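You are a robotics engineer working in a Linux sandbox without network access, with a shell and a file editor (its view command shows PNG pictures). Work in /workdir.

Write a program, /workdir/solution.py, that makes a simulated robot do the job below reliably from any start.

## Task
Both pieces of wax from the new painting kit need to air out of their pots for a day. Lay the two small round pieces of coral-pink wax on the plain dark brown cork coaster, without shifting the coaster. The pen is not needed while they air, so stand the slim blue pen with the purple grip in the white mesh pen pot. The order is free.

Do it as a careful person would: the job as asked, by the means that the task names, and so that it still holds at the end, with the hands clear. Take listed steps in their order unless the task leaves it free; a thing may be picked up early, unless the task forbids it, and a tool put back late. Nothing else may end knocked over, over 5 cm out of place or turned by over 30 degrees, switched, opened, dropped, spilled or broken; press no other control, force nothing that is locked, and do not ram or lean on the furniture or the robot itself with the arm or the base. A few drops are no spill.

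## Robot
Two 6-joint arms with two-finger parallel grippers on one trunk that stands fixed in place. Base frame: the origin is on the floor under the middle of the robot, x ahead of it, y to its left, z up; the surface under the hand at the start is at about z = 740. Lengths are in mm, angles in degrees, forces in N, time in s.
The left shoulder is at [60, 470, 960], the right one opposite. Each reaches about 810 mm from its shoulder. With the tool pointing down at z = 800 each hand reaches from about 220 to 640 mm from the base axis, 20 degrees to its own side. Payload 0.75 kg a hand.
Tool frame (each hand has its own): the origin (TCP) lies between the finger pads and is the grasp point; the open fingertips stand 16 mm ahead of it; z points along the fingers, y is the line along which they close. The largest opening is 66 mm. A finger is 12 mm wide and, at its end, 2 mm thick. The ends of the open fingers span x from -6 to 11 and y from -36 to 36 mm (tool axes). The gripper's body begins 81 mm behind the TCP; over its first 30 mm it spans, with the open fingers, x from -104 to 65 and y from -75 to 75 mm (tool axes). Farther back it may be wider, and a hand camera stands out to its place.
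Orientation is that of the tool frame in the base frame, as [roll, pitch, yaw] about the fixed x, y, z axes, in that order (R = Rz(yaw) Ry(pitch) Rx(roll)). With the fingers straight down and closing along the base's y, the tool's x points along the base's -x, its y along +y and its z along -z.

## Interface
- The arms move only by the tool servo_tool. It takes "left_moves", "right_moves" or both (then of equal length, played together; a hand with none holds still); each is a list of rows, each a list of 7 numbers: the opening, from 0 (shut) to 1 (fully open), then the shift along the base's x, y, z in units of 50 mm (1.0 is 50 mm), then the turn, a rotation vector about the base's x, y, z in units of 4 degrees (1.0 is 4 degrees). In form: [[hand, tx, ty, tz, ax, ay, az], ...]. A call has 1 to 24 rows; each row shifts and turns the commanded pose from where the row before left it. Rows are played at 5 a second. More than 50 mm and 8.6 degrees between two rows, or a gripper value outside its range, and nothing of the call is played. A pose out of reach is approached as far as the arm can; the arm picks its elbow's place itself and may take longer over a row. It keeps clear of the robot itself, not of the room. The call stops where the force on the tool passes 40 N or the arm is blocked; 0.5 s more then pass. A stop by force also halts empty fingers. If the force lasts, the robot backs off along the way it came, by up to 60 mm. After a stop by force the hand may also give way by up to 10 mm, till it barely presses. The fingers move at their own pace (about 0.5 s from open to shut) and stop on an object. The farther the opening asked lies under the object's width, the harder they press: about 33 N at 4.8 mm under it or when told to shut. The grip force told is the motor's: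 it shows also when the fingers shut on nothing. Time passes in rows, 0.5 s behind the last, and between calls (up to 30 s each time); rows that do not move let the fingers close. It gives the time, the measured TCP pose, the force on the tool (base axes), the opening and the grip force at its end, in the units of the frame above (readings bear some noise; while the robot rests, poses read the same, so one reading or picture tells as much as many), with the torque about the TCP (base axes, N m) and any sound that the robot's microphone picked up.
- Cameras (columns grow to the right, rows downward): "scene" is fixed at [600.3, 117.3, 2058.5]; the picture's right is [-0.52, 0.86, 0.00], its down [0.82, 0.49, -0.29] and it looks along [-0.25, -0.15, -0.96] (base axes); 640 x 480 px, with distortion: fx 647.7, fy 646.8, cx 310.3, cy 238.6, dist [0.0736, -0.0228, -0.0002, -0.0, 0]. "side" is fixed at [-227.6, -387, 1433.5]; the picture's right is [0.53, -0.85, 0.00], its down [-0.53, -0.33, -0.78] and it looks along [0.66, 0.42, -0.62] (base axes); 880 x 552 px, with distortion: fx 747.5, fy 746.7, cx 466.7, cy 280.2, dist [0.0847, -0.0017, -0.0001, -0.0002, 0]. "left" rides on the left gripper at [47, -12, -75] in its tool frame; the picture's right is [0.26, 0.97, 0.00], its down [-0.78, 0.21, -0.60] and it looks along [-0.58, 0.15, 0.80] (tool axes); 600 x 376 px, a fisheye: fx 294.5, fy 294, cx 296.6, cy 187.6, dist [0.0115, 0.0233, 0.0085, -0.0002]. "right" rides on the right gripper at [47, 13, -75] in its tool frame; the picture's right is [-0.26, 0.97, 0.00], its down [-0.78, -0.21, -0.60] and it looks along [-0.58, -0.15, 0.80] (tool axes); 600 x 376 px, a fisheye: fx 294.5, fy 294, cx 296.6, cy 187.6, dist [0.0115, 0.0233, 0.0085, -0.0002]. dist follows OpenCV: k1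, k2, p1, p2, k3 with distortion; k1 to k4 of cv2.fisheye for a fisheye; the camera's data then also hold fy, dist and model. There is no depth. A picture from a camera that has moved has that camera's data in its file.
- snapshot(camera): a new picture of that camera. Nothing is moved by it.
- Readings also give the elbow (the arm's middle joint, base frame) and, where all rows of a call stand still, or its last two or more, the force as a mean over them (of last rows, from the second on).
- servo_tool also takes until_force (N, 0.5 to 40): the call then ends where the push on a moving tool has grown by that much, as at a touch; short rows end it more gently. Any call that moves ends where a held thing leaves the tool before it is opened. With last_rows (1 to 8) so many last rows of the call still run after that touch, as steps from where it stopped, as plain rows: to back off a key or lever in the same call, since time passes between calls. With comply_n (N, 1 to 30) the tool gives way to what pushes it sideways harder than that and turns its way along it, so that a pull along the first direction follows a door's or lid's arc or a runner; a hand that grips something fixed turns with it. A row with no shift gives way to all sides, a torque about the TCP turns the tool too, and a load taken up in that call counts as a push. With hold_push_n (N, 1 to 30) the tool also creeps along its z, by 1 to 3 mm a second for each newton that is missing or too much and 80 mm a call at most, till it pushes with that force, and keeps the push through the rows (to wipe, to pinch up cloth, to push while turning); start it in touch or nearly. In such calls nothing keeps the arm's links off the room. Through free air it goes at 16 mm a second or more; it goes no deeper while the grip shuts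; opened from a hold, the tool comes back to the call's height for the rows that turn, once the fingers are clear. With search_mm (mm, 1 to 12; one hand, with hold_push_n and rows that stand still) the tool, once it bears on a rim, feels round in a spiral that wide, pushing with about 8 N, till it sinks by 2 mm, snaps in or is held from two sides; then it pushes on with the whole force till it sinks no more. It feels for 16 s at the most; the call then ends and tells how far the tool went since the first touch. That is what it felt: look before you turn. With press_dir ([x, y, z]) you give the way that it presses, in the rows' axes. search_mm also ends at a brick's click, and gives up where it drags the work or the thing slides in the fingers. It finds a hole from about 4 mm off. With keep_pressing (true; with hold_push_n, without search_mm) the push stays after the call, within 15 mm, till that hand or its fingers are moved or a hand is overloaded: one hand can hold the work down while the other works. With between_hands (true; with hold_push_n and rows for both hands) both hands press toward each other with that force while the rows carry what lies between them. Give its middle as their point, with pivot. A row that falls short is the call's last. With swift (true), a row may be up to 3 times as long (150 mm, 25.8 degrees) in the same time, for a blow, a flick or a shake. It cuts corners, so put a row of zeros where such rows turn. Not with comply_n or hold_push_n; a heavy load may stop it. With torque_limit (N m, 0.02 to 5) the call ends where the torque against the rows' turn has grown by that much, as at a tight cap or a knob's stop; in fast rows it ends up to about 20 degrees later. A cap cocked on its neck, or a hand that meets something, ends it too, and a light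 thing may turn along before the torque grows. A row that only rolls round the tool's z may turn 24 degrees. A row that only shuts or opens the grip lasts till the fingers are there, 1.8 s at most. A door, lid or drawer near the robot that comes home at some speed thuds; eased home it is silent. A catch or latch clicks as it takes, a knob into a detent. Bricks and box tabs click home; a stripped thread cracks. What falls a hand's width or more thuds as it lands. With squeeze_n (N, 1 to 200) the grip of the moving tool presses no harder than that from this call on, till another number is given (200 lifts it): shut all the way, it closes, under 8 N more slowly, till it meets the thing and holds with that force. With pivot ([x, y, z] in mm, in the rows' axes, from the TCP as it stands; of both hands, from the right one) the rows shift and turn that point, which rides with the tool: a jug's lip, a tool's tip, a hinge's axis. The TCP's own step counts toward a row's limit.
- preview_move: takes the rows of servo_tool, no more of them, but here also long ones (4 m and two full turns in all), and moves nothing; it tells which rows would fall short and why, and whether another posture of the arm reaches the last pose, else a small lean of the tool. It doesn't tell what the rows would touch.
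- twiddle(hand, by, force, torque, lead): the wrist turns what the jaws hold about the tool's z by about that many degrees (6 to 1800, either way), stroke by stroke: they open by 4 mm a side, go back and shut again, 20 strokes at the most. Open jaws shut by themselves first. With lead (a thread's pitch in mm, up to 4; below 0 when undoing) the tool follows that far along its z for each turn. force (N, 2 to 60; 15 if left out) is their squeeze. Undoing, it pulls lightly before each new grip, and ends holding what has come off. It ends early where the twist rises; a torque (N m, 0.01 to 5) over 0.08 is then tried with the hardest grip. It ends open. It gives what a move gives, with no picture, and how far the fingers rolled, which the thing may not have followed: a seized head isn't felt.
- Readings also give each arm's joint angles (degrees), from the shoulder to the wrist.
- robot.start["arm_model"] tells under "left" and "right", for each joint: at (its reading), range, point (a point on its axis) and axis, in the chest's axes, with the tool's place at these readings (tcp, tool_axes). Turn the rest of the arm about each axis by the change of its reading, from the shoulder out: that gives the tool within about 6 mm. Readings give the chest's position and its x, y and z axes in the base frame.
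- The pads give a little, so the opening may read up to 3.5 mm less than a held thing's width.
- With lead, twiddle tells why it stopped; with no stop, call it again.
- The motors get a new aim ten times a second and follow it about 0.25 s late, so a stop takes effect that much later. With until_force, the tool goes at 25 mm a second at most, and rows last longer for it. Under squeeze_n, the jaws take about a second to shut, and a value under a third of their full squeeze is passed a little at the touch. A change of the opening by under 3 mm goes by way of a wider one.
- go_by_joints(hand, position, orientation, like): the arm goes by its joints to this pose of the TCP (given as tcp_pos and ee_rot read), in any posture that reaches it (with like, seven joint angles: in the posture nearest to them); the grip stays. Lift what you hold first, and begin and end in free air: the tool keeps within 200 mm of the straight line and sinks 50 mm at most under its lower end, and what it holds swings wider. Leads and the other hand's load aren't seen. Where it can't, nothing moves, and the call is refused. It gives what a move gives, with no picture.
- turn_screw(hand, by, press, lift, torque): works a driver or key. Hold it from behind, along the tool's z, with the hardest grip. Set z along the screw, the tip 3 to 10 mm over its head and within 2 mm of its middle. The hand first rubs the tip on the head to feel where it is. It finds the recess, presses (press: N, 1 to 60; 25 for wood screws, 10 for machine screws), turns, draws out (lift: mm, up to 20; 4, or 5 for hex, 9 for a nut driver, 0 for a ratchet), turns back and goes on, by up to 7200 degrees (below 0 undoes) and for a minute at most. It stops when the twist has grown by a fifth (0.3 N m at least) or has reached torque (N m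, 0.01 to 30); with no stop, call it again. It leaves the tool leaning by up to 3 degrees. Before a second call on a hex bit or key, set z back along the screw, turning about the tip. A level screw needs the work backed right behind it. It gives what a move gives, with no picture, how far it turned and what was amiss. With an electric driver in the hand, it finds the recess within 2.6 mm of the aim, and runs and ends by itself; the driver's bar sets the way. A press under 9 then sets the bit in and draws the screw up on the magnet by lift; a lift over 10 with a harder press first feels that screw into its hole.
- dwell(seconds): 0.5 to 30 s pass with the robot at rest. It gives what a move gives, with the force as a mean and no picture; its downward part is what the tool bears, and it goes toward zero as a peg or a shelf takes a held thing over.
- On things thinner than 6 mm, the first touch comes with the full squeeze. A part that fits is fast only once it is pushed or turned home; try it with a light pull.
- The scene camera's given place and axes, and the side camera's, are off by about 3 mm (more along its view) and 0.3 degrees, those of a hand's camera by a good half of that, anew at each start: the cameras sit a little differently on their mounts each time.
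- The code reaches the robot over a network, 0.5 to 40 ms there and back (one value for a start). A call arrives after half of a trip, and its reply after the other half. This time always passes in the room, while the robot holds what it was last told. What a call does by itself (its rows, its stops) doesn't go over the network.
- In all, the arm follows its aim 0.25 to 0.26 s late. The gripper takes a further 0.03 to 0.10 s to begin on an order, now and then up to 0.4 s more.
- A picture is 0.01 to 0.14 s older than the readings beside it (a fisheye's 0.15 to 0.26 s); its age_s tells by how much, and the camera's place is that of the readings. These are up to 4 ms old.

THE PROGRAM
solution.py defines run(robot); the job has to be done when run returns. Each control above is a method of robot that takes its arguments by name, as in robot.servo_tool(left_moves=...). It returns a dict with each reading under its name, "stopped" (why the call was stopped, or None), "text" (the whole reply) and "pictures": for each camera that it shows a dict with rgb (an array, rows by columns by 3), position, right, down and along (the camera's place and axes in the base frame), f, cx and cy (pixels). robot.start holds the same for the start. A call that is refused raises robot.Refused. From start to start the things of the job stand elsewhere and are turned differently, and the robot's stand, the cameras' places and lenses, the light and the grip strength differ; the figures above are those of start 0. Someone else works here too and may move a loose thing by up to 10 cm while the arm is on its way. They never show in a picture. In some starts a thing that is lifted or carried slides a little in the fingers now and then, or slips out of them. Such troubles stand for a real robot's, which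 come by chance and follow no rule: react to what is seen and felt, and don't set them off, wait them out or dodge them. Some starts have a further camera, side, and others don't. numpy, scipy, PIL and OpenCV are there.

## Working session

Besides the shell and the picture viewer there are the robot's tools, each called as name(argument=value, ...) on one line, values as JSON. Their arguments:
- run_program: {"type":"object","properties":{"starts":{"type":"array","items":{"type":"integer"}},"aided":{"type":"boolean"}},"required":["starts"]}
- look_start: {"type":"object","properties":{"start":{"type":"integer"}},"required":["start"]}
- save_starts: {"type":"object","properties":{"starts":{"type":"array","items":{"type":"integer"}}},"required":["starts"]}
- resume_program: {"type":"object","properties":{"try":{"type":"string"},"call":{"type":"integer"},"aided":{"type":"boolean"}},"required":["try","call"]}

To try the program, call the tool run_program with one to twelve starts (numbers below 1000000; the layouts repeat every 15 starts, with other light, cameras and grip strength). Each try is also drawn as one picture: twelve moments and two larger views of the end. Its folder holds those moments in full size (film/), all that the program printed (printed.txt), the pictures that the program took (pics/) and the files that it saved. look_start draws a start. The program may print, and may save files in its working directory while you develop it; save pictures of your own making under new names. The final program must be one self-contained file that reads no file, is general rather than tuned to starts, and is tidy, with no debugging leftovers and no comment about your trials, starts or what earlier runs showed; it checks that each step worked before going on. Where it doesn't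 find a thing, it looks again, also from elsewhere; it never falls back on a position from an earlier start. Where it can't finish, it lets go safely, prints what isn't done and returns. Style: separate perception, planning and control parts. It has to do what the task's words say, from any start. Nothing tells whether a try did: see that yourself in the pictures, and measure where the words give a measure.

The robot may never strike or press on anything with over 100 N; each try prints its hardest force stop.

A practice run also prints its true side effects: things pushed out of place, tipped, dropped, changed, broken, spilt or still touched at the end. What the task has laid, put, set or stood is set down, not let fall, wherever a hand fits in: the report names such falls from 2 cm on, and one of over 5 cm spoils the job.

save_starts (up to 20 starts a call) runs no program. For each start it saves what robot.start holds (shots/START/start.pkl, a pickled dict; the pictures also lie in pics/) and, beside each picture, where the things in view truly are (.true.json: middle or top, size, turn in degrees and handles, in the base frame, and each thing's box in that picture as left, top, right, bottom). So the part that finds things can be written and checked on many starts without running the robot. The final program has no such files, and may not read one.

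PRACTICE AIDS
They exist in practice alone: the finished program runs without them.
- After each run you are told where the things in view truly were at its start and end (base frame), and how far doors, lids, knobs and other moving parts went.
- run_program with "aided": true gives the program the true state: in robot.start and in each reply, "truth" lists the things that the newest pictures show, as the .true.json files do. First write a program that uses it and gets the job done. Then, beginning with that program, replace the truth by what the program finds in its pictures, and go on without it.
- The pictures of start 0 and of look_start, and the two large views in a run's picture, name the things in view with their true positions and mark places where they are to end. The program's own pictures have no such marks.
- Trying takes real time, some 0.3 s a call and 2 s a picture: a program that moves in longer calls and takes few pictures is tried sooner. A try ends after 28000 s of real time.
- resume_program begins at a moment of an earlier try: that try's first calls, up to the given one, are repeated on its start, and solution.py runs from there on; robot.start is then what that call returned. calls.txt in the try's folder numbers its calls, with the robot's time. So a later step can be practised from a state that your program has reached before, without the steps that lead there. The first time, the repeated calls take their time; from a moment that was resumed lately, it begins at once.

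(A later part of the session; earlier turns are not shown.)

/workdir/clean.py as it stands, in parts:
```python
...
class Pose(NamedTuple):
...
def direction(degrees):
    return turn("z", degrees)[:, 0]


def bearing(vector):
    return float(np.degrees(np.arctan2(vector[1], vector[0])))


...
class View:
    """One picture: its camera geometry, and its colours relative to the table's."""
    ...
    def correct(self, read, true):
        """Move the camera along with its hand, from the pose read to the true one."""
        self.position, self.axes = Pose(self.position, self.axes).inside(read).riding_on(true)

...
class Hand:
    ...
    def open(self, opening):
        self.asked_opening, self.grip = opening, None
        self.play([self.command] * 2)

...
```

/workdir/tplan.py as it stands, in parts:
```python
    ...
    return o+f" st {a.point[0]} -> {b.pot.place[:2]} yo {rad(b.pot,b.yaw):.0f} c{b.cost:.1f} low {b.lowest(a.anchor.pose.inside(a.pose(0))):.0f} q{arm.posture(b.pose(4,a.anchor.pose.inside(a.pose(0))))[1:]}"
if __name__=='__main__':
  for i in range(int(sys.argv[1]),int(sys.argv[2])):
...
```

```bash
cd /workdir && cut -c1-170 runs/005_start0/dev.txt | grep -v "   pic" | head -150
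```

```text
1 l move [411.8,68.9,975.] err [-1.,0.6,0.2] [-0.1,0.1,0.] F [-17.2,19.1,-8.8] op 66.0
5 l swing [300.,470.2,999.9] err [0.9,-2.9,8.1] [-1.,0.5,0.1] F [13.3,-0.3,6.] op 66.0
7 r swing [300.,-469.8,999.9] err [0.2,2.,4.3] [0.5,0.3,-0.] F [13.6,1.2,4.9] op 66.0
survey wax[377.2,-120.8,740.]q0.92 wax[424.3,181.2,740.]q0.89 coaster[439.1,27.3,740.]q0.93 pen[348.5,-239.3,740.]q0.64 pot[524.5,-269.5,740.]q0.48 -121 inpot False
TAKE wax right lean 16.0 yaw 3 [0.,0.,0.] cost 2.1
10 r opened 46.0 [299.8,-467.9,1003.9]
13 r swing [318.2,-123.6,977.3] err [-1.8,-3.7,1.8] [-0.3,-0.,-0.1] F [-6.9,-14.3,-2.9] op 46.0
13 r calib [0.9,7.6,5.7,2.2,-2.5,2.1] ['wax', 'wax', 'coaster', 'pen']
15 r move [352.5,-122.,857.3] err [-0.4,1.3,7.2] [0.3,-0.6,0.6] F [1.2,4.,6.6] op 46.0
15 r sight wax ('[0.7,-0.7,-0.4]', np.float64(-0.0), 0.98, 'tool', '[10.1,-4.2,127.4]') cal [1.2,10.3,5.5,1.8,-2.5,2.]
17 r move [369.,-121.9,801.9] err [-4.2,-4.,-4.3] [-0.7,0.2,-0.3] F [-7.1,-9.,4.9] op 46.0
17 r sight wax ('[-0.8,0.2,1.3]', np.float64(-0.0), 0.99, 'tool', '[4.2,6.,56.5]') cal [1.1,9.5,4.8,1.9,-2.6,2.1]
18 r move [374.7,-120.7,778.6] err [-0.9,-1.9,-1.] [0.1,0.2,-0.1] F [-9.1,-11.1,4.4] op 46.0
18 r sight wax ('[-0.8,0.3,1.]', np.float64(-0.0), 0.99, 'tool', '[7.6,2.2,35.3]') cal [1.1,8.9,4.3,2.,-2.6,2.1]
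19 r move [376.1,-120.5,765.4] err [0.9,-1.5,-0.6] [-0.2,0.2,-0.2] F [-9.2,-12.5,5.6] op 46.0
23 r touch True [377.5,-120.6,760.8] tipz 743.5 F [-10.3,-12.4,11.3]
26 r eased [380.,-117.9,761.7]
26 r sight wax None cal [1.1,8.9,4.3,2.,-2.6,2.1]
27 r move [351.8,-121.7,858.4] err [2.5,3.,-12.8] [-0.8,0.4,-0.2] F [8.2,11.7,-6.4] op 46.0
28 r move [367.5,-120.9,803.4] err [-0.3,5.6,2.4] [0.4,-0.4,0.1] F [-5.7,-6.4,5.5] op 46.0
28 r sight wax ('[-0.2,-0.2,-0.5]', np.float64(-0.0), 0.99, 'tool', '[9.7,-6.7,66.3]') cal [1.2,8.9,4.4,2.,-2.6,2.1]
30 r move [375.3,-121.1,776.8] err [-0.4,0.5,0.4] [-0.,-0.1,0.3] F [-2.7,-2.2,6.] op 46.0
30 r sight wax ('[-0.3,-0.2,1.]', np.float64(-0.0), 0.99, 'tool', '[8.,-0.5,35.1]') cal [1.3,8.9,4.1,1.9,-2.6,2.1]
30 r move [376.6,-121.,765.3] err [-0.5,-2.2,-1.4] [-0.1,0.3,0.] F [-7.7,-7.,5.9] op 46.0
34 r touch True [377.1,-123.2,760.7] tipz 743.4 F [-10.4,-9.1,9.8]
39 r eased [380.4,-123.,761.9]
39 r sight wax ('[-0.8,0.2,1.3]', np.float64(-0.0), 0.75, 'tool', '[9.5,2.5,18.4]') cal [1.3,8.7,3.8,2.,-2.6,2.1]
40 r move [351.8,-121.8,858.6] err [3.3,-2.1,-15.4] [-0.9,0.4,-0.3] F [9.3,11.7,-6.] op 46.0
41 r move [367.5,-121.,803.6] err [1.4,-1.3,0.3] [-0.1,-0.2,-0.] F [-9.6,-10.9,3.8] op 46.0
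41 r sight wax ('[0.3,-0.2,-0.1]', np.float64(-0.0), 1.0, 'tool', '[9.5,1.1,63.9]') cal [1.3,8.7,3.8,2.,-2.6,2.1]
42 r move [375.7,-121.1,777.2] err [-0.5,-0.6,-0.6] [-0.1,-0.2,-0.] F [-10.6,-11.4,4.4] op 46.0
42 r sight wax ('[0.6,0.7,0.5]', np.float64(-0.0), 1.0, 'tool', '[7.4,1.6,35.4]') cal [1.1,8.7,3.7,1.9,-2.6,2.1]
43 r move [377.5,-120.1,764.8] err [0.9,-0.9,0.] [0.2,0.4,-0.3] F [-9.,-13.,5.7] op 46.0
47 r touch True [379.2,-120.5,760.3] tipz 743.0 F [-9.1,-12.,10.3]
48 r eased [381.5,-117.8,761.6]
48 r sight wax ('[-0.4,0.3,1.3]', np.float64(-0.0), 0.6, 'tool', '[10.4,-2.7,17.9]') cal [1.1,8.7,3.5,2.,-2.7,2.1]
50 r move [352.1,-121.7,858.6] err [1.,-0.1,-14.] [-1.3,0.6,-0.2] F [4.8,3.6,-8.2] op 46.0
52 r move [353.1,-121.8,975.] err [1.9,4.4,-18.4] [-1.5,0.7,0.2] F [-0.9,-0.8,-9.1] op 46.0
55 r swing [300.,-469.8,999.9] err [6.3,6.6,0.1] [0.6,0.3,0.2] F [13.3,0.5,3.] op 46.0
survey wax[424.2,181.3,740.]q0.89 wax[377.2,-120.7,740.]q0.89 coaster[439.1,27.3,740.]q0.94 pen[348.4,-239.3,740.]q0.64 pot[524.5,-269.5,740.]q0.50 -121 inpot False
TAKE wax right lean 16.0 yaw 93 [0.,0.,0.] cost 2.1
58 r opened 46.0 [305.4,-463.6,999.8]
62 r swing [380.,-179.7,977.3] err [2.2,1.2,0.4] [0.2,1.6,-0.3] F [-12.2,-9.3,-2.6] op 46.0
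62 r calib [1.9,-1.1,7.4,1.7,-3.2,0.5] ['wax', 'coaster']
64 r move [378.4,-145.3,857.3] err [5.6,5.3,3.9] [0.8,0.8,-0.2] F [4.3,1.9,5.9] op 46.0
64 r sight wax ('[-1.1,0.6,-1.2]', np.float64(-0.0), 0.96, 'tool', '[15.8,7.7,124.5]') cal [4.6,-3.7,8.6,2.,-2.7,0.9]
65 r move [376.5,-129.,801.1] err [-0.9,0.8,1.] [0.1,0.4,0.3] F [3.9,1.3,5.7] op 46.0
65 r sight wax ('[-0.1,0.,0.7]', np.float64(-0.0), 0.67, 'tool', '[9.3,-2.1,60.2]') cal [4.5,-4.3,7.7,2.2,-2.8,0.8]
66 r move [377.2,-122.4,778.1] err [-4.1,-4.9,-4.4] [-0.7,0.7,0.2] F [-9.9,-11.1,5.6] op 46.0
66 r sight wax ('[0.6,0.3,0.4]', np.float64(-0.0), 0.54, 'tool', '[2.1,-6.1,33.5]') cal [3.8,-4.,7.3,2.1,-3.,0.9]
67 r move [377.8,-120.7,764.7] err [1.,0.2,-1.5] [-0.,-0.1,-0.2] F [-10.,-11.6,5.2] op 46.0
69 r touch True [379.5,-119.6,762.] tipz 744.7 F [-9.5,-10.7,10.1]
75 r eased [380.4,-117.1,763.]
75 r sight wax ('[-0.4,-0.4,1.4]', np.float64(-0.0), 0.56, 'tool', '[9.7,4.2,18.9]') cal [4.,-4.1,6.6,2.2,-3.,0.9]
76 r move [378.,-145.7,858.7] err [0.6,2.,-11.6] [-0.4,0.8,0.1] F [12.3,12.6,-5.8] op 46.0
78 r move [377.3,-130.,803.7] err [2.1,-0.6,2.5] [0.3,0.1,-0.3] F [-7.3,-7.1,3.9] op 46.0
78 r sight wax ('[-0.1,0.3,-0.4]', np.float64(-0.0), 0.69, 'tool', '[8.7,1.7,66.9]') cal [4.,-4.2,6.7,2.2,-3.,0.9]
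79 r move [377.2,-122.1,776.9] err [-2.1,-0.4,-1.5] [-0.1,0.,0.1] F [-10.1,-10.4,4.8] op 46.0
79 r sight wax ('[0.4,0.1,0.1]', np.float64(-0.0), 0.63, 'tool', '[7.9,-2.7,34.4]') cal [3.9,-4.1,6.6,2.2,-3.,0.9]
80 r move [377.6,-120.9,764.4] err [-1.,0.4,-0.4] [-0.1,0.1,0.1] F [-10.,-11.6,5.4] op 46.0
83 r touch True [377.3,-119.8,761.3] tipz 744.0 F [-12.4,-13.4,11.1]
88 r eased [379.6,-117.3,762.2]
88 r sight wax ('[-0.1,-0.6,1.1]', np.float64(-0.0), 0.54, 'tool', '[9.6,2.9,18.9]') cal [4.,-4.1,6.4,2.2,-3.,0.9]
90 r move [378.3,-145.9,858.4] err [0.2,4.4,-12.2] [-0.3,0.9,0.2] F [12.8,11.8,-6.9] op 46.0
91 r move [377.5,-130.2,803.4] err [2.,0.7,1.1] [0.3,0.2,-0.2] F [-7.4,-8.1,4.3] op 46.0
91 r sight wax ('[-0.5,0.5,-1.1]', np.float64(-0.0), 0.71, 'tool', '[9.4,2.3,65.9]') cal [4.,-4.1,6.5,2.2,-3.,0.9]
92 r move [376.8,-121.9,776.2] err [-0.8,-1.7,-0.6] [-0.1,0.2,0.1] F [-9.5,-10.4,4.5] op 46.0
92 r sight wax ('[0.2,-0.,-0.1]', np.float64(-0.0), 0.58, 'tool', '[7.1,-1.7,35.1]') cal [4.,-4.1,6.5,2.2,-3.,0.9]
93 r move [377.4,-121.,764.2] err [-0.5,-0.,-0.5] [-0.1,0.2,0.1] F [-9.2,-10.6,4.8] op 46.0
96 r touch True [377.4,-119.9,761.1] tipz 743.8 F [-9.6,-10.,11.7]
102 r eased [378.7,-115.6,762.3]
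102 r sight wax ('[0.6,0.5,1.4]', np.float64(-0.0), 0.54, 'tool', '[10.1,1.2,18.6]') cal [3.8,-4.1,6.3,2.2,-3.1,0.9]
104 r move [379.,-144.8,858.8] err [0.4,5.5,-12.3] [-0.7,0.6,0.2] F [12.3,10.5,-7.] op 46.0
105 r move [379.4,-139.3,975.] err [2.2,3.5,-17.] [-1.,1.2,-0.1] F [-1.4,-0.6,-9.4] op 46.0
109 r swing [300.,-469.8,999.9] err [3.9,8.1,2.8] [0.7,-1.6,0.1] F [13.4,2.3,1.9] op 46.0
survey wax[424.3,181.1,740.]q0.92 wax[377.,-120.7,740.]q0.89 coaster[439.1,27.3,740.]q0.93 pen[348.5,-239.4,740.]q0.64 pot[524.5,-269.5,740.]q0.50 -121 inpot False
TAKE wax left lean 8.0 yaw -53 [0.,0.,0.] cost 0.4
112 l opened 46.0 [299.,467.5,1008.9]
115 l swing [407.6,203.5,976.8] err [-2.4,3.9,6.1] [-0.6,1.3,0.3] F [-13.4,11.2,-4.8] op 46.0
115 l calib [-4.3,-2.2,2.4,-0.9,1.4,-0.2] ['wax']
117 l move [417.7,190.,856.8] err [0.6,-0.5,10.3] [-1.4,0.7,-0.] F [4.4,-2.,5.6] op 46.0
117 l sight wax ('[-1.8,-1.8,-1.3]', np.float64(-0.0), 0.98, 'tool', '[9.,-4.2,129.9]') cal [-2.3,4.2,3.5,-1.7,1.7,-0.5]
118 l move [420.4,182.,800.5] err [0.5,0.4,0.3] [0.2,0.1,-0.3] F [4.,-2.6,6.6] op 46.0
118 l sight wax ('[-1.4,-0.7,0.8]', np.float64(-0.0), 0.96, 'tool', '[5.3,-3.,59.3]') cal [-1.3,8.4,2.8,-2.8,1.9,-0.6]
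119 l move [422.9,180.2,777.6] err [0.1,-0.3,1.3] [-0.1,0.,0.1] F [3.2,-1.6,4.9] op 46.0
119 l sight wax ('[-0.9,-0.5,0.4]', np.float64(-0.0), 0.94, 'tool', '[5.8,-0.3,37.8]') cal [-1.,9.7,2.6,-3.2,2.,-0.6]
120 l move [423.9,179.9,764.3] err [-1.8,1.,-1.9] [0.4,0.4,0.2] F [-0.7,1.1,5.] op 46.0
123 l touch True [421.7,181.,761.1] tipz 744.3 F [-7.3,7.9,13.1]
128 l eased [424.2,179.9,762.]
128 l sight wax ('[-0.3,-0.2,1.3]', np.float64(-0.0), 0.75, 'tool', '[3.6,-0.1,19.7]') cal [-1.,10.,1.9,-3.3,1.9,-0.6]
130 l closed 24.4 12.2 [423.8,179.5,761.5]
131 l move [423.8,179.5,821.8] err [-4.5,5.9,-19.4] [2.,1.6,-0.2] F [-1.7,1.,-8.6] op 24.4
133 l swing [422.9,44.2,821.8] err [1.3,1.7,-5.5] [0.9,-0.1,-0.1] F [-14.5,19.1,1.4] op 24.4
133 l sight coaster ('[1.3,-4.,0.3]', np.float64(0.0), 0.45, 'tool', '[-18.4,-3.7,78.9]') cal [-1.6,10.3,1.9,-3.4,2.,0.1]
134 l move [425.9,38.,802.1] err [0.7,2.3,-4.3] [1.,-0.1,-0.1] F [-10.3,12.1,3.8] op 24.4
134 l sight coaster ('[0.3,-3.1,1.]', np.float64(0.0), 0.42, 'tool', '[-13.7,-2.,58.8]') cal [-2.1,10.7,1.7,-3.6,2.,0.5]
135 l move [426.4,37.2,786.8] err [0.3,1.2,-1.4] [0.7,0.1,0.] F [-13.4,17.4,4.2] op 24.4
135 l sight coaster ('[0.5,-1.9,0.8]', np.float64(0.0), 0.39, 'tool', '[-12.8,0.8,46.5]') cal [-2.5,10.9,1.5,-3.7,1.9,0.8]
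136 l move [427.5,37.4,773.6] err [0.3,-1.2,1.1] [0.,-0.2,-0.1] F [-13.7,18.5,4.5] op 24.4
139 l touch True [429.3,33.9,772.3] tipz 755.4 F [-0.1,-0.1,4.3]
146 l eased [428.2,32.6,773.1]
147 l opened 35.6 [428.6,32.5,773.3]
149 l move [428.6,32.5,975.] err [1.7,-4.8,-20.1] [1.,1.3,-0.2] F [-8.,8.6,-8.6] op 35.6
153 l swing [300.,470.2,999.9] err [3.5,-5.2,2.2] [-0.7,0.,-0.2] F [13.3,-3.2,5.6] op 35.6
survey wax[377.,-120.8,740.]q0.92 wax[427.,33.5,745.]q0.86 coaster[439.1,27.3,740.]q0.93 pen[348.4,-239.3,740.]q0.64 pot[524.5,-269.5,740.]q0.49 -121 inpot False
TAKE pen right lean -30.0 yaw 59 [-25.,0.,0.] cost 0.0
155 r opened 35.9 [301.2,-463.2,1003.3]
158 r swing [364.5,-212.7,975.4] err [3.3,5.8,1.3] [0.4,-1.,-0.7] F [-15.6,-17.4,-4.5] op 35.9
158 r calib [1.1,5.7,2.,3.2,-2.1,1.5] ['wax', 'wax', 'coaster', 'pen']
160 r move [364.5,-212.7,855.4] err [3.5,8.4,4.6] [1.,-1.1,-0.2] F [2.,3.7,5.1] op 35.9
160 r sight pen ('[0.,-0.2,2.3]', np.float64(0.1), 0.92, 'tool', '[-20.,-1.2,121.7]') cal [1.,6.4,0.9,3.1,-2.2,1.5]
161 r move [364.5,-212.9,802.7] err [-0.7,0.6,0.8] [-0.,-0.6,-0.1] F [2.6,4.2,4.7] op 35.9
161 r sight pen ('[-0.2,0.2,2.1]', np.float64(0.4), 0.93, 'tool', '[-3.,0.2,67.6]') cal [0.8,6.,-0.2,3.2,-2.3,1.5]
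162 r move [364.1,-212.4,777.5] err [-2.5,-4.1,-2.6] [-0.8,0.7,-0.3] F [-12.8,-12.2,6.2] op 35.9
162 r sight pen ('[-0.1,0.5,1.8]', np.float64(0.6), 0.89, 'tool', '[5.3,0.1,40.8]') cal [0.5,5.5,-1.,3.4,-2.4,1.5]
164 r move [364.1,-212.1,764.1] err [0.4,-2.2,-0.1] [0.,0.1,-0.1] F [-12.5,-12.8,5.7] op 35.9
168 r touch True [365.,-213.6,759.5] tipz 744.1 F [-10.5,-11.2,11.2]
176 r eased [367.2,-209.2,761.8]
176 r sight pen ('[-0.2,0.4,2.]', np.float64(0.6), 0.73, 'tool', '[21.7,1.5,33.6]') cal [0.4,5.2,-1.8,3.5,-2.5,1.5]
178 r move [364.,-212.2,857.3] err [-2.4,-0.8,-16.3] [-1.3,1.3,0.3] F [-2.8,-3.2,-9.3] op 35.9
179 r move [364.,-212.2,802.3] err [3.,4.6,4.9] [0.7,-0.6,0.3] F [4.,4.,4.1] op 35.9
179 r sight pen ('[-0.,-0.3,0.6]', np.float64(0.4), 0.94, 'tool', '[0.1,0.,76.1]') cal [0.4,5.3,-1.9,3.5,-2.5,1.4]
180 r move [364.3,-212.9,776.] err [-0.2,0.1,-1.3] [0.,0.3,0.2] F [2.,3.4,5.4] op 35.9
180 r sight pen ('[-0.2,-0.2,1.8]', np.float64(0.5), 0.86, 'tool', '[10.6,-0.,43.8]') cal [0.5,5.2,-2.2,3.5,-2.5,1.4]
181 r move [364.,-212.8,764.2] err [-0.3,-1.6,-1.3] [-0.3,0.2,-0.4] F [-2.7,-0.9,4.9] op 35.9
185 r touch True [363.5,-214.6,758.4] tipz 743.1 F [3.4,3.1,10.1]
194 r eased [364.5,-211.9,761.1]
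194 r sight pen ('[-0.1,0.2,1.]', np.float64(0.6), 0.76, 'tool', '[17.8,-0.2,32.9]') cal [0.5,5.2,-2.4,3.5,-2.5,1.4]
195 r closed 12.0 33.7 [364.9,-211.9,761.7]
197 r move [364.9,-211.9,975.] err [-1.4,0.1,-18.9] [-1.8,1.5,0.2] F [-2.4,-0.9,-9.] op 12.0
201 r swing [433.6,-292.5,963.] err [-0.7,2.,-12.6] [-1.6,0.3,1.] F [12.6,10.5,0.6] op 12.0
held pen ['[-0.2,-2.4,-0.4]', '[2.4,-4.2,0.]']
201 r sight pot ('[-2.,-2.9,3.9]', 0.0, 0.6, 'tool', '[17.3,54.,218.5]') cal [0.5,5.2,-2.6,3.6,-2.6,1.6]
203 r move [545.1,-276.6,991.3] err [-4.2,1.4,-5.2] [-1.,-0.4,0.6] F [-16.2,-10.1,-3.] op 12.0
204 r move [545.1,-276.6,971.3] err [-0.8,3.,0.6] [-0.8,-0.9,0.5] F [2.1,2.4,6.5] op 12.0
205 r move [545.1,-276.6,955.3] err [-0.3,0.,0.3] [0.,-0.6,0.2] F [2.5,3.3,5.9] op 12.0
210 r touch False [544.6,-277.1,926.] tipz 909.0 F [1.7,3.,6.]
211 r move [537.1,-273.4,888.3] err [0.7,-2.3,-1.3] [0.2,0.3,-0.3] F [3.2,2.,7.1] op 12.0
212 r move [532.7,-271.7,859.3] err [2.,-0.2,0.9] [0.2,0.4,-0.3] F [4.3,3.1,6.7] op 12.0
218 r touch False [533.,-272.1,848.9] tipz 831.9 F [2.8,1.5,5.1]
219 r opened 23.9 [532.7,-272.2,848.5]
220 r move [508.3,-262.4,905.1] err [-3.7,-0.6,-19.2] [-1.4,1.1,0.5] F [14.6,9.4,-6.1] op 23.9
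221 r move [504.6,-263.,975.] err [-5.2,-1.9,-23.5] [-2.,1.7,0.5] F [-0.8,-2.8,-9.5] op 23.9
224 r swing [300.,-469.8,999.9] err [1.2,0.2,-4.1] [0.3,0.8,-0.] F [13.9,2.,2.9] op 23.9
survey wax[377.1,-120.7,740.]q0.89 wax[427.1,33.5,745.]q0.84 coaster[439.1,27.3,740.]q0.93 pot[526.,-269.5,740.]q0.49 None inpot True
TAKE wax left lean 24.0 yaw -62 [0.,0.,0.] cost 9.9
226 l opened 45.5 [301.5,465.6,1002.7]
230 l swing [333.2,-38.9,977.5] err [1.3,-0.7,-3.] [0.2,0.4,-0.4] F [-9.,19.6,-3.] op 45.5
230 l calib [-6.5,2.6,-1.6,0.3,2.4,-0.5] ['wax', 'coaster']
232 l move [358.5,-86.,857.5] err [-1.6,-0.6,-3.2] [-0.1,0.,-0.6] F [-13.6,25.2,1.2] op 45.5
```

View /workdir/runs/005_start0/film.png

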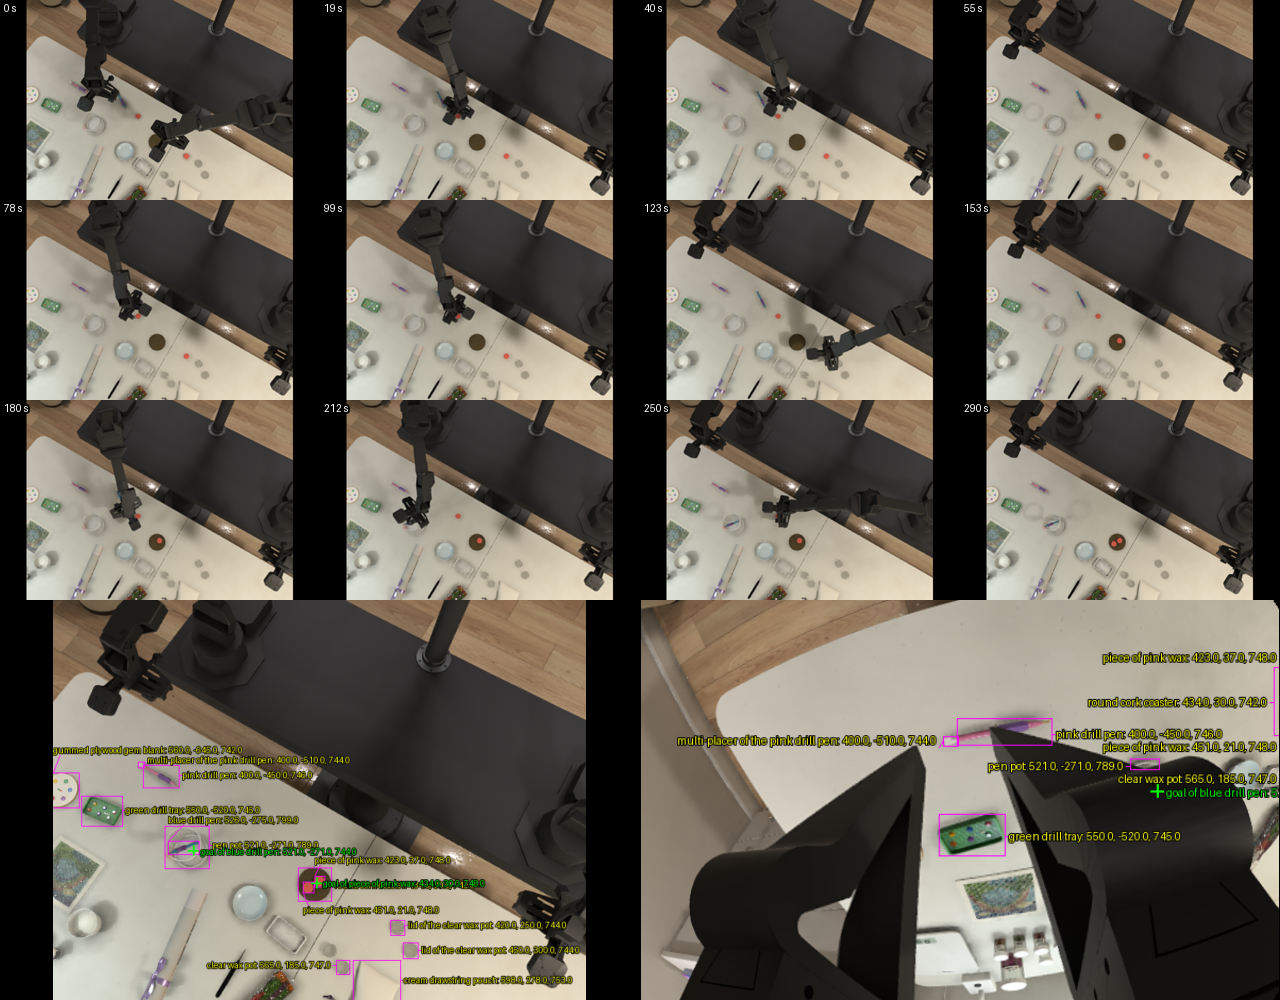

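```bash
cd /workdir && cat > tr.py <<'E'
import sys,pickle,numpy as np,clean as S
np.set_printoptions(precision=1,suppress=True,linewidth=200)
L=pickle.load(open(sys.argv[1]+'/dev.pkl','rb'))
sp=[tuple(map(float,a.split('-'))) for a in sys.argv[2:]]
for e in L:
    if e[0]=='play' and any(a<=e[2]<=b for a,b in sp):
        _,side,t,c,p,F,op,st=e
        u=S.direction(S.bearing(p-[60,470 if side=='left' else -470,0])); W=np.array([u,np.cross(S.UP,u),S.UP])
        print(f'{t:.1f}',side[0],'r,z',np.array([np.hypot(*(p-[60,470 if side=='left' else -470,0])[:2]),p[2]]),'lag',W@(p-c),'F',W@F,op,st or '')
E
python3 tr.py runs/005_start0 17-26 119-128 134-147
```

```text
17.8 r r,z [468.  772.8] lag [-7.2  0.8  1.9] F [-14.3  -1.    4.4] 46.0 
18.8 r r,z [470.5 760.5] lag [-7.7 -1.   1.3] F [-15.4  -1.9   5.6] 46.0 
19.6 r r,z [470.8 759.4] lag [-7.4 -1.   1.7] F [-15.3  -1.6   6.4] 46.0 
20.3 r r,z [471.  759.4] lag [-7.2 -0.9  3.2] F [-14.   -1.5   5.3] 46.0 
21.1 r r,z [471.7 758.1] lag [-6.5 -0.7  3.4] F [-9.9 -1.4  6.1] 46.0 
21.8 r r,z [471.3 756.5] lag [-6.9 -0.3  3.3] F [-13.5  -1.    7.2] 46.0 
22.6 r r,z [471.7 756.5] lag [-6.5 -0.3  4.8] F [-12.5  -0.9   8.2] 46.0 
23.3 r r,z [471.8 756.5] lag [-6.4 -0.3  6.3] F [-16.1  -1.   11.3] 46.3 
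24.0 r r,z [474.7 757.1] lag [-6.5 -0.9 -0.1] F [-11.    0.2   3.7] 46.0 
24.8 r r,z [475.  757.1] lag [-6.9 -1.  -1.6] F [-10.6  -0.6   2.3] 46.0 
25.5 r r,z [475.5 757.4] lag [-7.  -0.7 -2.8] F [-10.4  -0.3   2.2] 46.0 
119.3 l r,z [465.9 776.1] lag [ 0.7  0.3 11.9] F [3.5 0.8 4.9] 46.0 
120.4 l r,z [464.1 759.8] lag [-1.9 -0.2 10.1] F [-1.2  0.4  5. ] 46.0 
121.1 l r,z [463.7 758.6] lag [-2.3 -0.3 10.4] F [-4.5 -0.1  6.8] 46.0 
121.8 l r,z [463.8 758.6] lag [-2.2 -0.3 11.9] F [-9.5  0.5 10.2] 46.0 
122.6 l r,z [463.8 758.5] lag [-2.2 -0.3 13.3] F [-10.7   1.4  13.1] 46.0 
123.3 l r,z [463.9 758.6] lag [-5.2 -0.1  6.3] F [-4.4  0.3  8.8] 46.3 
124.1 l r,z [463.9 758.7] lag [-5.9 -0.2  4.9] F [-12.2  -0.2   6.6] 46.3 
124.8 l r,z [466.3 759. ] lag [-4.1 -0.5  3.7] F [-0.8 -0.5  1.5] 46.0 
125.6 l r,z [466.5 759.1] lag [-4.6 -0.5  2.3] F [-1.9 -0.  -0.9] 46.0 
126.3 l r,z [466.4 759.1] lag [-5.4 -0.4  0.8] F [-3.7 -0.1 -1.1] 46.0 
127.0 l r,z [465.9 759.1] lag [-6.5 -0.3 -0.7] F [-3.3 -0.1 -3.3] 46.0 
127.8 l r,z [466.4 759.4] lag [-6.6  0.7 -1.9] F [ 6.3  0.6 -3.6] 46.0 
134.3 l r,z [566.  795.9] lag [-3.6  1.5  5.7] F [-15.9  -0.3   3.8] 24.4 
135.3 l r,z [568.  783.7] lag [-4.8  2.4  4.3] F [-22.    0.6   4.2] 24.4 
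136.3 l r,z [570.9 773.2] lag [-4.1  1.7  5.4] F [-23.    1.1   4.5] 24.4 
137.1 l r,z [572.3 773.2] lag [-2.7  1.7  6.9] F [-7.7 -0.2  4.2] 24.4 
137.8 l r,z [572.1 771.8] lag [-2.9  1.8  7. ] F [-11.7   0.2   5.5] 24.4 
138.6 l r,z [572.3 770.5] lag [-2.7  1.6  7.2] F [-11.3   0.4   4.3] 24.4 
139.3 l r,z [573.6 770.8] lag [-1.4  1.4  9. ] F [ 0.  -0.1  4.3] 24.4 
140.0 l r,z [573.7 770.3] lag [-3.7  0.5  1.5] F [-1.6 -0.7  2.5] 24.4 
140.8 l r,z [573.5 770.4] lag [-4.4  0.6  0.1] F [-21.1  -0.6   1.5] 24.4 
141.5 l r,z [574.7 770.7] lag [-3.7  0.4 -1.1] F [ 8.4 -0.4  1.1] 24.4 
142.3 l r,z [575.  770.7] lag [-3.9  0.2 -2.6] F [-1.5  0.5 -0.9] 24.4 
143.0 l r,z [574.6 770.7] lag [-4.7  0.3 -4.1] F [ 0.9  0.2 -2.7] 24.4 
143.7 l r,z [574.3 770.7] lag [-5.5  0.7 -5.6] F [12.3  0.1 -2.3] 24.4 
144.5 l r,z [574.4 770.8] lag [-5.9  0.8 -7. ] F [ 1.5  1.  -2.6] 24.4 
145.2 l r,z [573.2 770.9] lag [-7.6  0.9 -8.4] F [-12.3   2.   -3. ] 24.4 
146.0 l r,z [573.9 771.6] lag [-7.3 -0.1 -9.2] F [ 8.4 -1.2 -3.1] 24.4 
```

```bash
cd /workdir && cat > pv.py <<'E'
"""pv.py run cols scale idx... : montage of logged pictures, with colour-mask outlines"""
import sys,pickle,numpy as np,cv2,clean as S
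def pics(run): return [e for e in pickle.load(open(run+'/dev.pkl','rb')) if e[0]=='pic']
def view(e):
    v=S.View(e[2]['picture'])
    if 'read' in e[2]: v.correct(S.Pose(*e[2]['read']),S.Pose(*e[2]['true']))
    return v
def draw(e,label,masks=True):
    im=e[2]['picture']['rgb'][:,:,::-1].copy(); v=view(e)
    if masks:
      for k,c in(('coral',(0,255,0)),('cork',(255,255,0)),('purple',(0,255,255)),('blue',(0,0,255))):
        cs,_=cv2.findContours(v.masks[k].astype(np.uint8),cv2.RETR_LIST,cv2.CHAIN_APPROX_NONE); cv2.drawContours(im,[x for x in cs if len(x)>8],-1,c,1)
    cv2.putText(im,str(label),(5,im.shape[0]-8),0,0.7,(0,255,0),2); return im
def montage(ims,cols,sc,out='v/a.png'):
    ims=[cv2.resize(i,None,fx=sc,fy=sc,interpolation=cv2.INTER_AREA if sc<1 else cv2.INTER_CUBIC) for i in ims]
    h=max(i.shape[0] for i in ims);w=max(i.shape[1] for i in ims);M=np.zeros(((len(ims)+cols-1)//cols*h,cols*w,3),np.uint8)
    for k,im in enumerate(ims): M[k//cols*h:k//cols*h+im.shape[0],k%cols*w:k%cols*w+im.shape[1]]=im
    cv2.imwrite(out,M)
if __name__=='__main__':
    P=pics(sys.argv[1]); montage([draw(P[int(k)],k) for k in sys.argv[4:]],int(sys.argv[2]),float(sys.argv[3]))
E
grep -A1 "   pic" runs/005_start0/dev.txt | grep -v '^--' | paste - - | cut -c1-70 | awk '{printf "%s:%s,%s,%s  ",$2,$6,$7,$10} END{print ""}'; python3 pv.py runs/005_start0 3 0.75 4 5 8 16 17 30 31 33 45
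```

```text
0:wax[424.3,181.2,740.,,  1:calib,[0.9,7.6,5.7,2.2,-2.5,2.1],'c  2:sight,wax,0.  3:sight,wax,0.9  4:sight,wax,0.99  5:sight,wax,[1.1,8.9,4.3,2.,-2.6,2.1]  6:sight,wax,0  7:sight,wax,0.9  8:sight,wax,0.7  9:sight,wax,1.  10:sight,wax,1.0  11:sight,wax,0.  12:wax[377.2,-120.7,740,,  13:calib,[1.9,-1.1,7.4,1.7,-3.2,0.5],  14:sight,wax,0  15:sight,wax,0.6  16:sight,wax,0.5  17:sight,wax,0  18:sight,wax,0  19:sight,wax,0.6  20:sight,wax,0  21:sight,wax,0  22:sight,wax,0.  23:sight,wax,0.  24:wax[377.,-120.7,740.,,  25:calib,[-4.3,-2.2,2.4,-0.9,1.4,-0.2],  26:sight,wax,  27:sight,wax,0  28:sight,wax,0  29:sight,wax,0  30:sight,coaster,  31:sight,coaster,  32:sight,coaster,  33:wax[427.,33.5,745.]q,,  34:calib,[1.1,5.7,2.,3.2,-2.1,1.5],'  35:sight,pen,0.9  36:sight,pen,0.  37:sight,pen,0.  38:sight,pen,0.7  39:sight,pen,0.  40:sight,pen,0  41:sight,pen,0.7  42:['[-0.2,-2.4,-0.4]',,'[2.4,-4.2,0.]'],  43:wax[427.1,33.5,745.,,  44:calib,[-6.5,2.6,-1.6,0.3,2.4,-0.5],  45:sight,wax,  46:sight,wax,0.  47:sight,wax,0.  48:sight,wax,0.  49:sight,wax,  50:sight,wax,0  51:sight,wax,0.  52:sight,wax,  53:sight,wax,0.  54:sight,wax,0.  55:sight,coaster,  56:sight,coaster,  57:sight,coaster,  58:wax[455.,17.4,745.]q0,,  
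```

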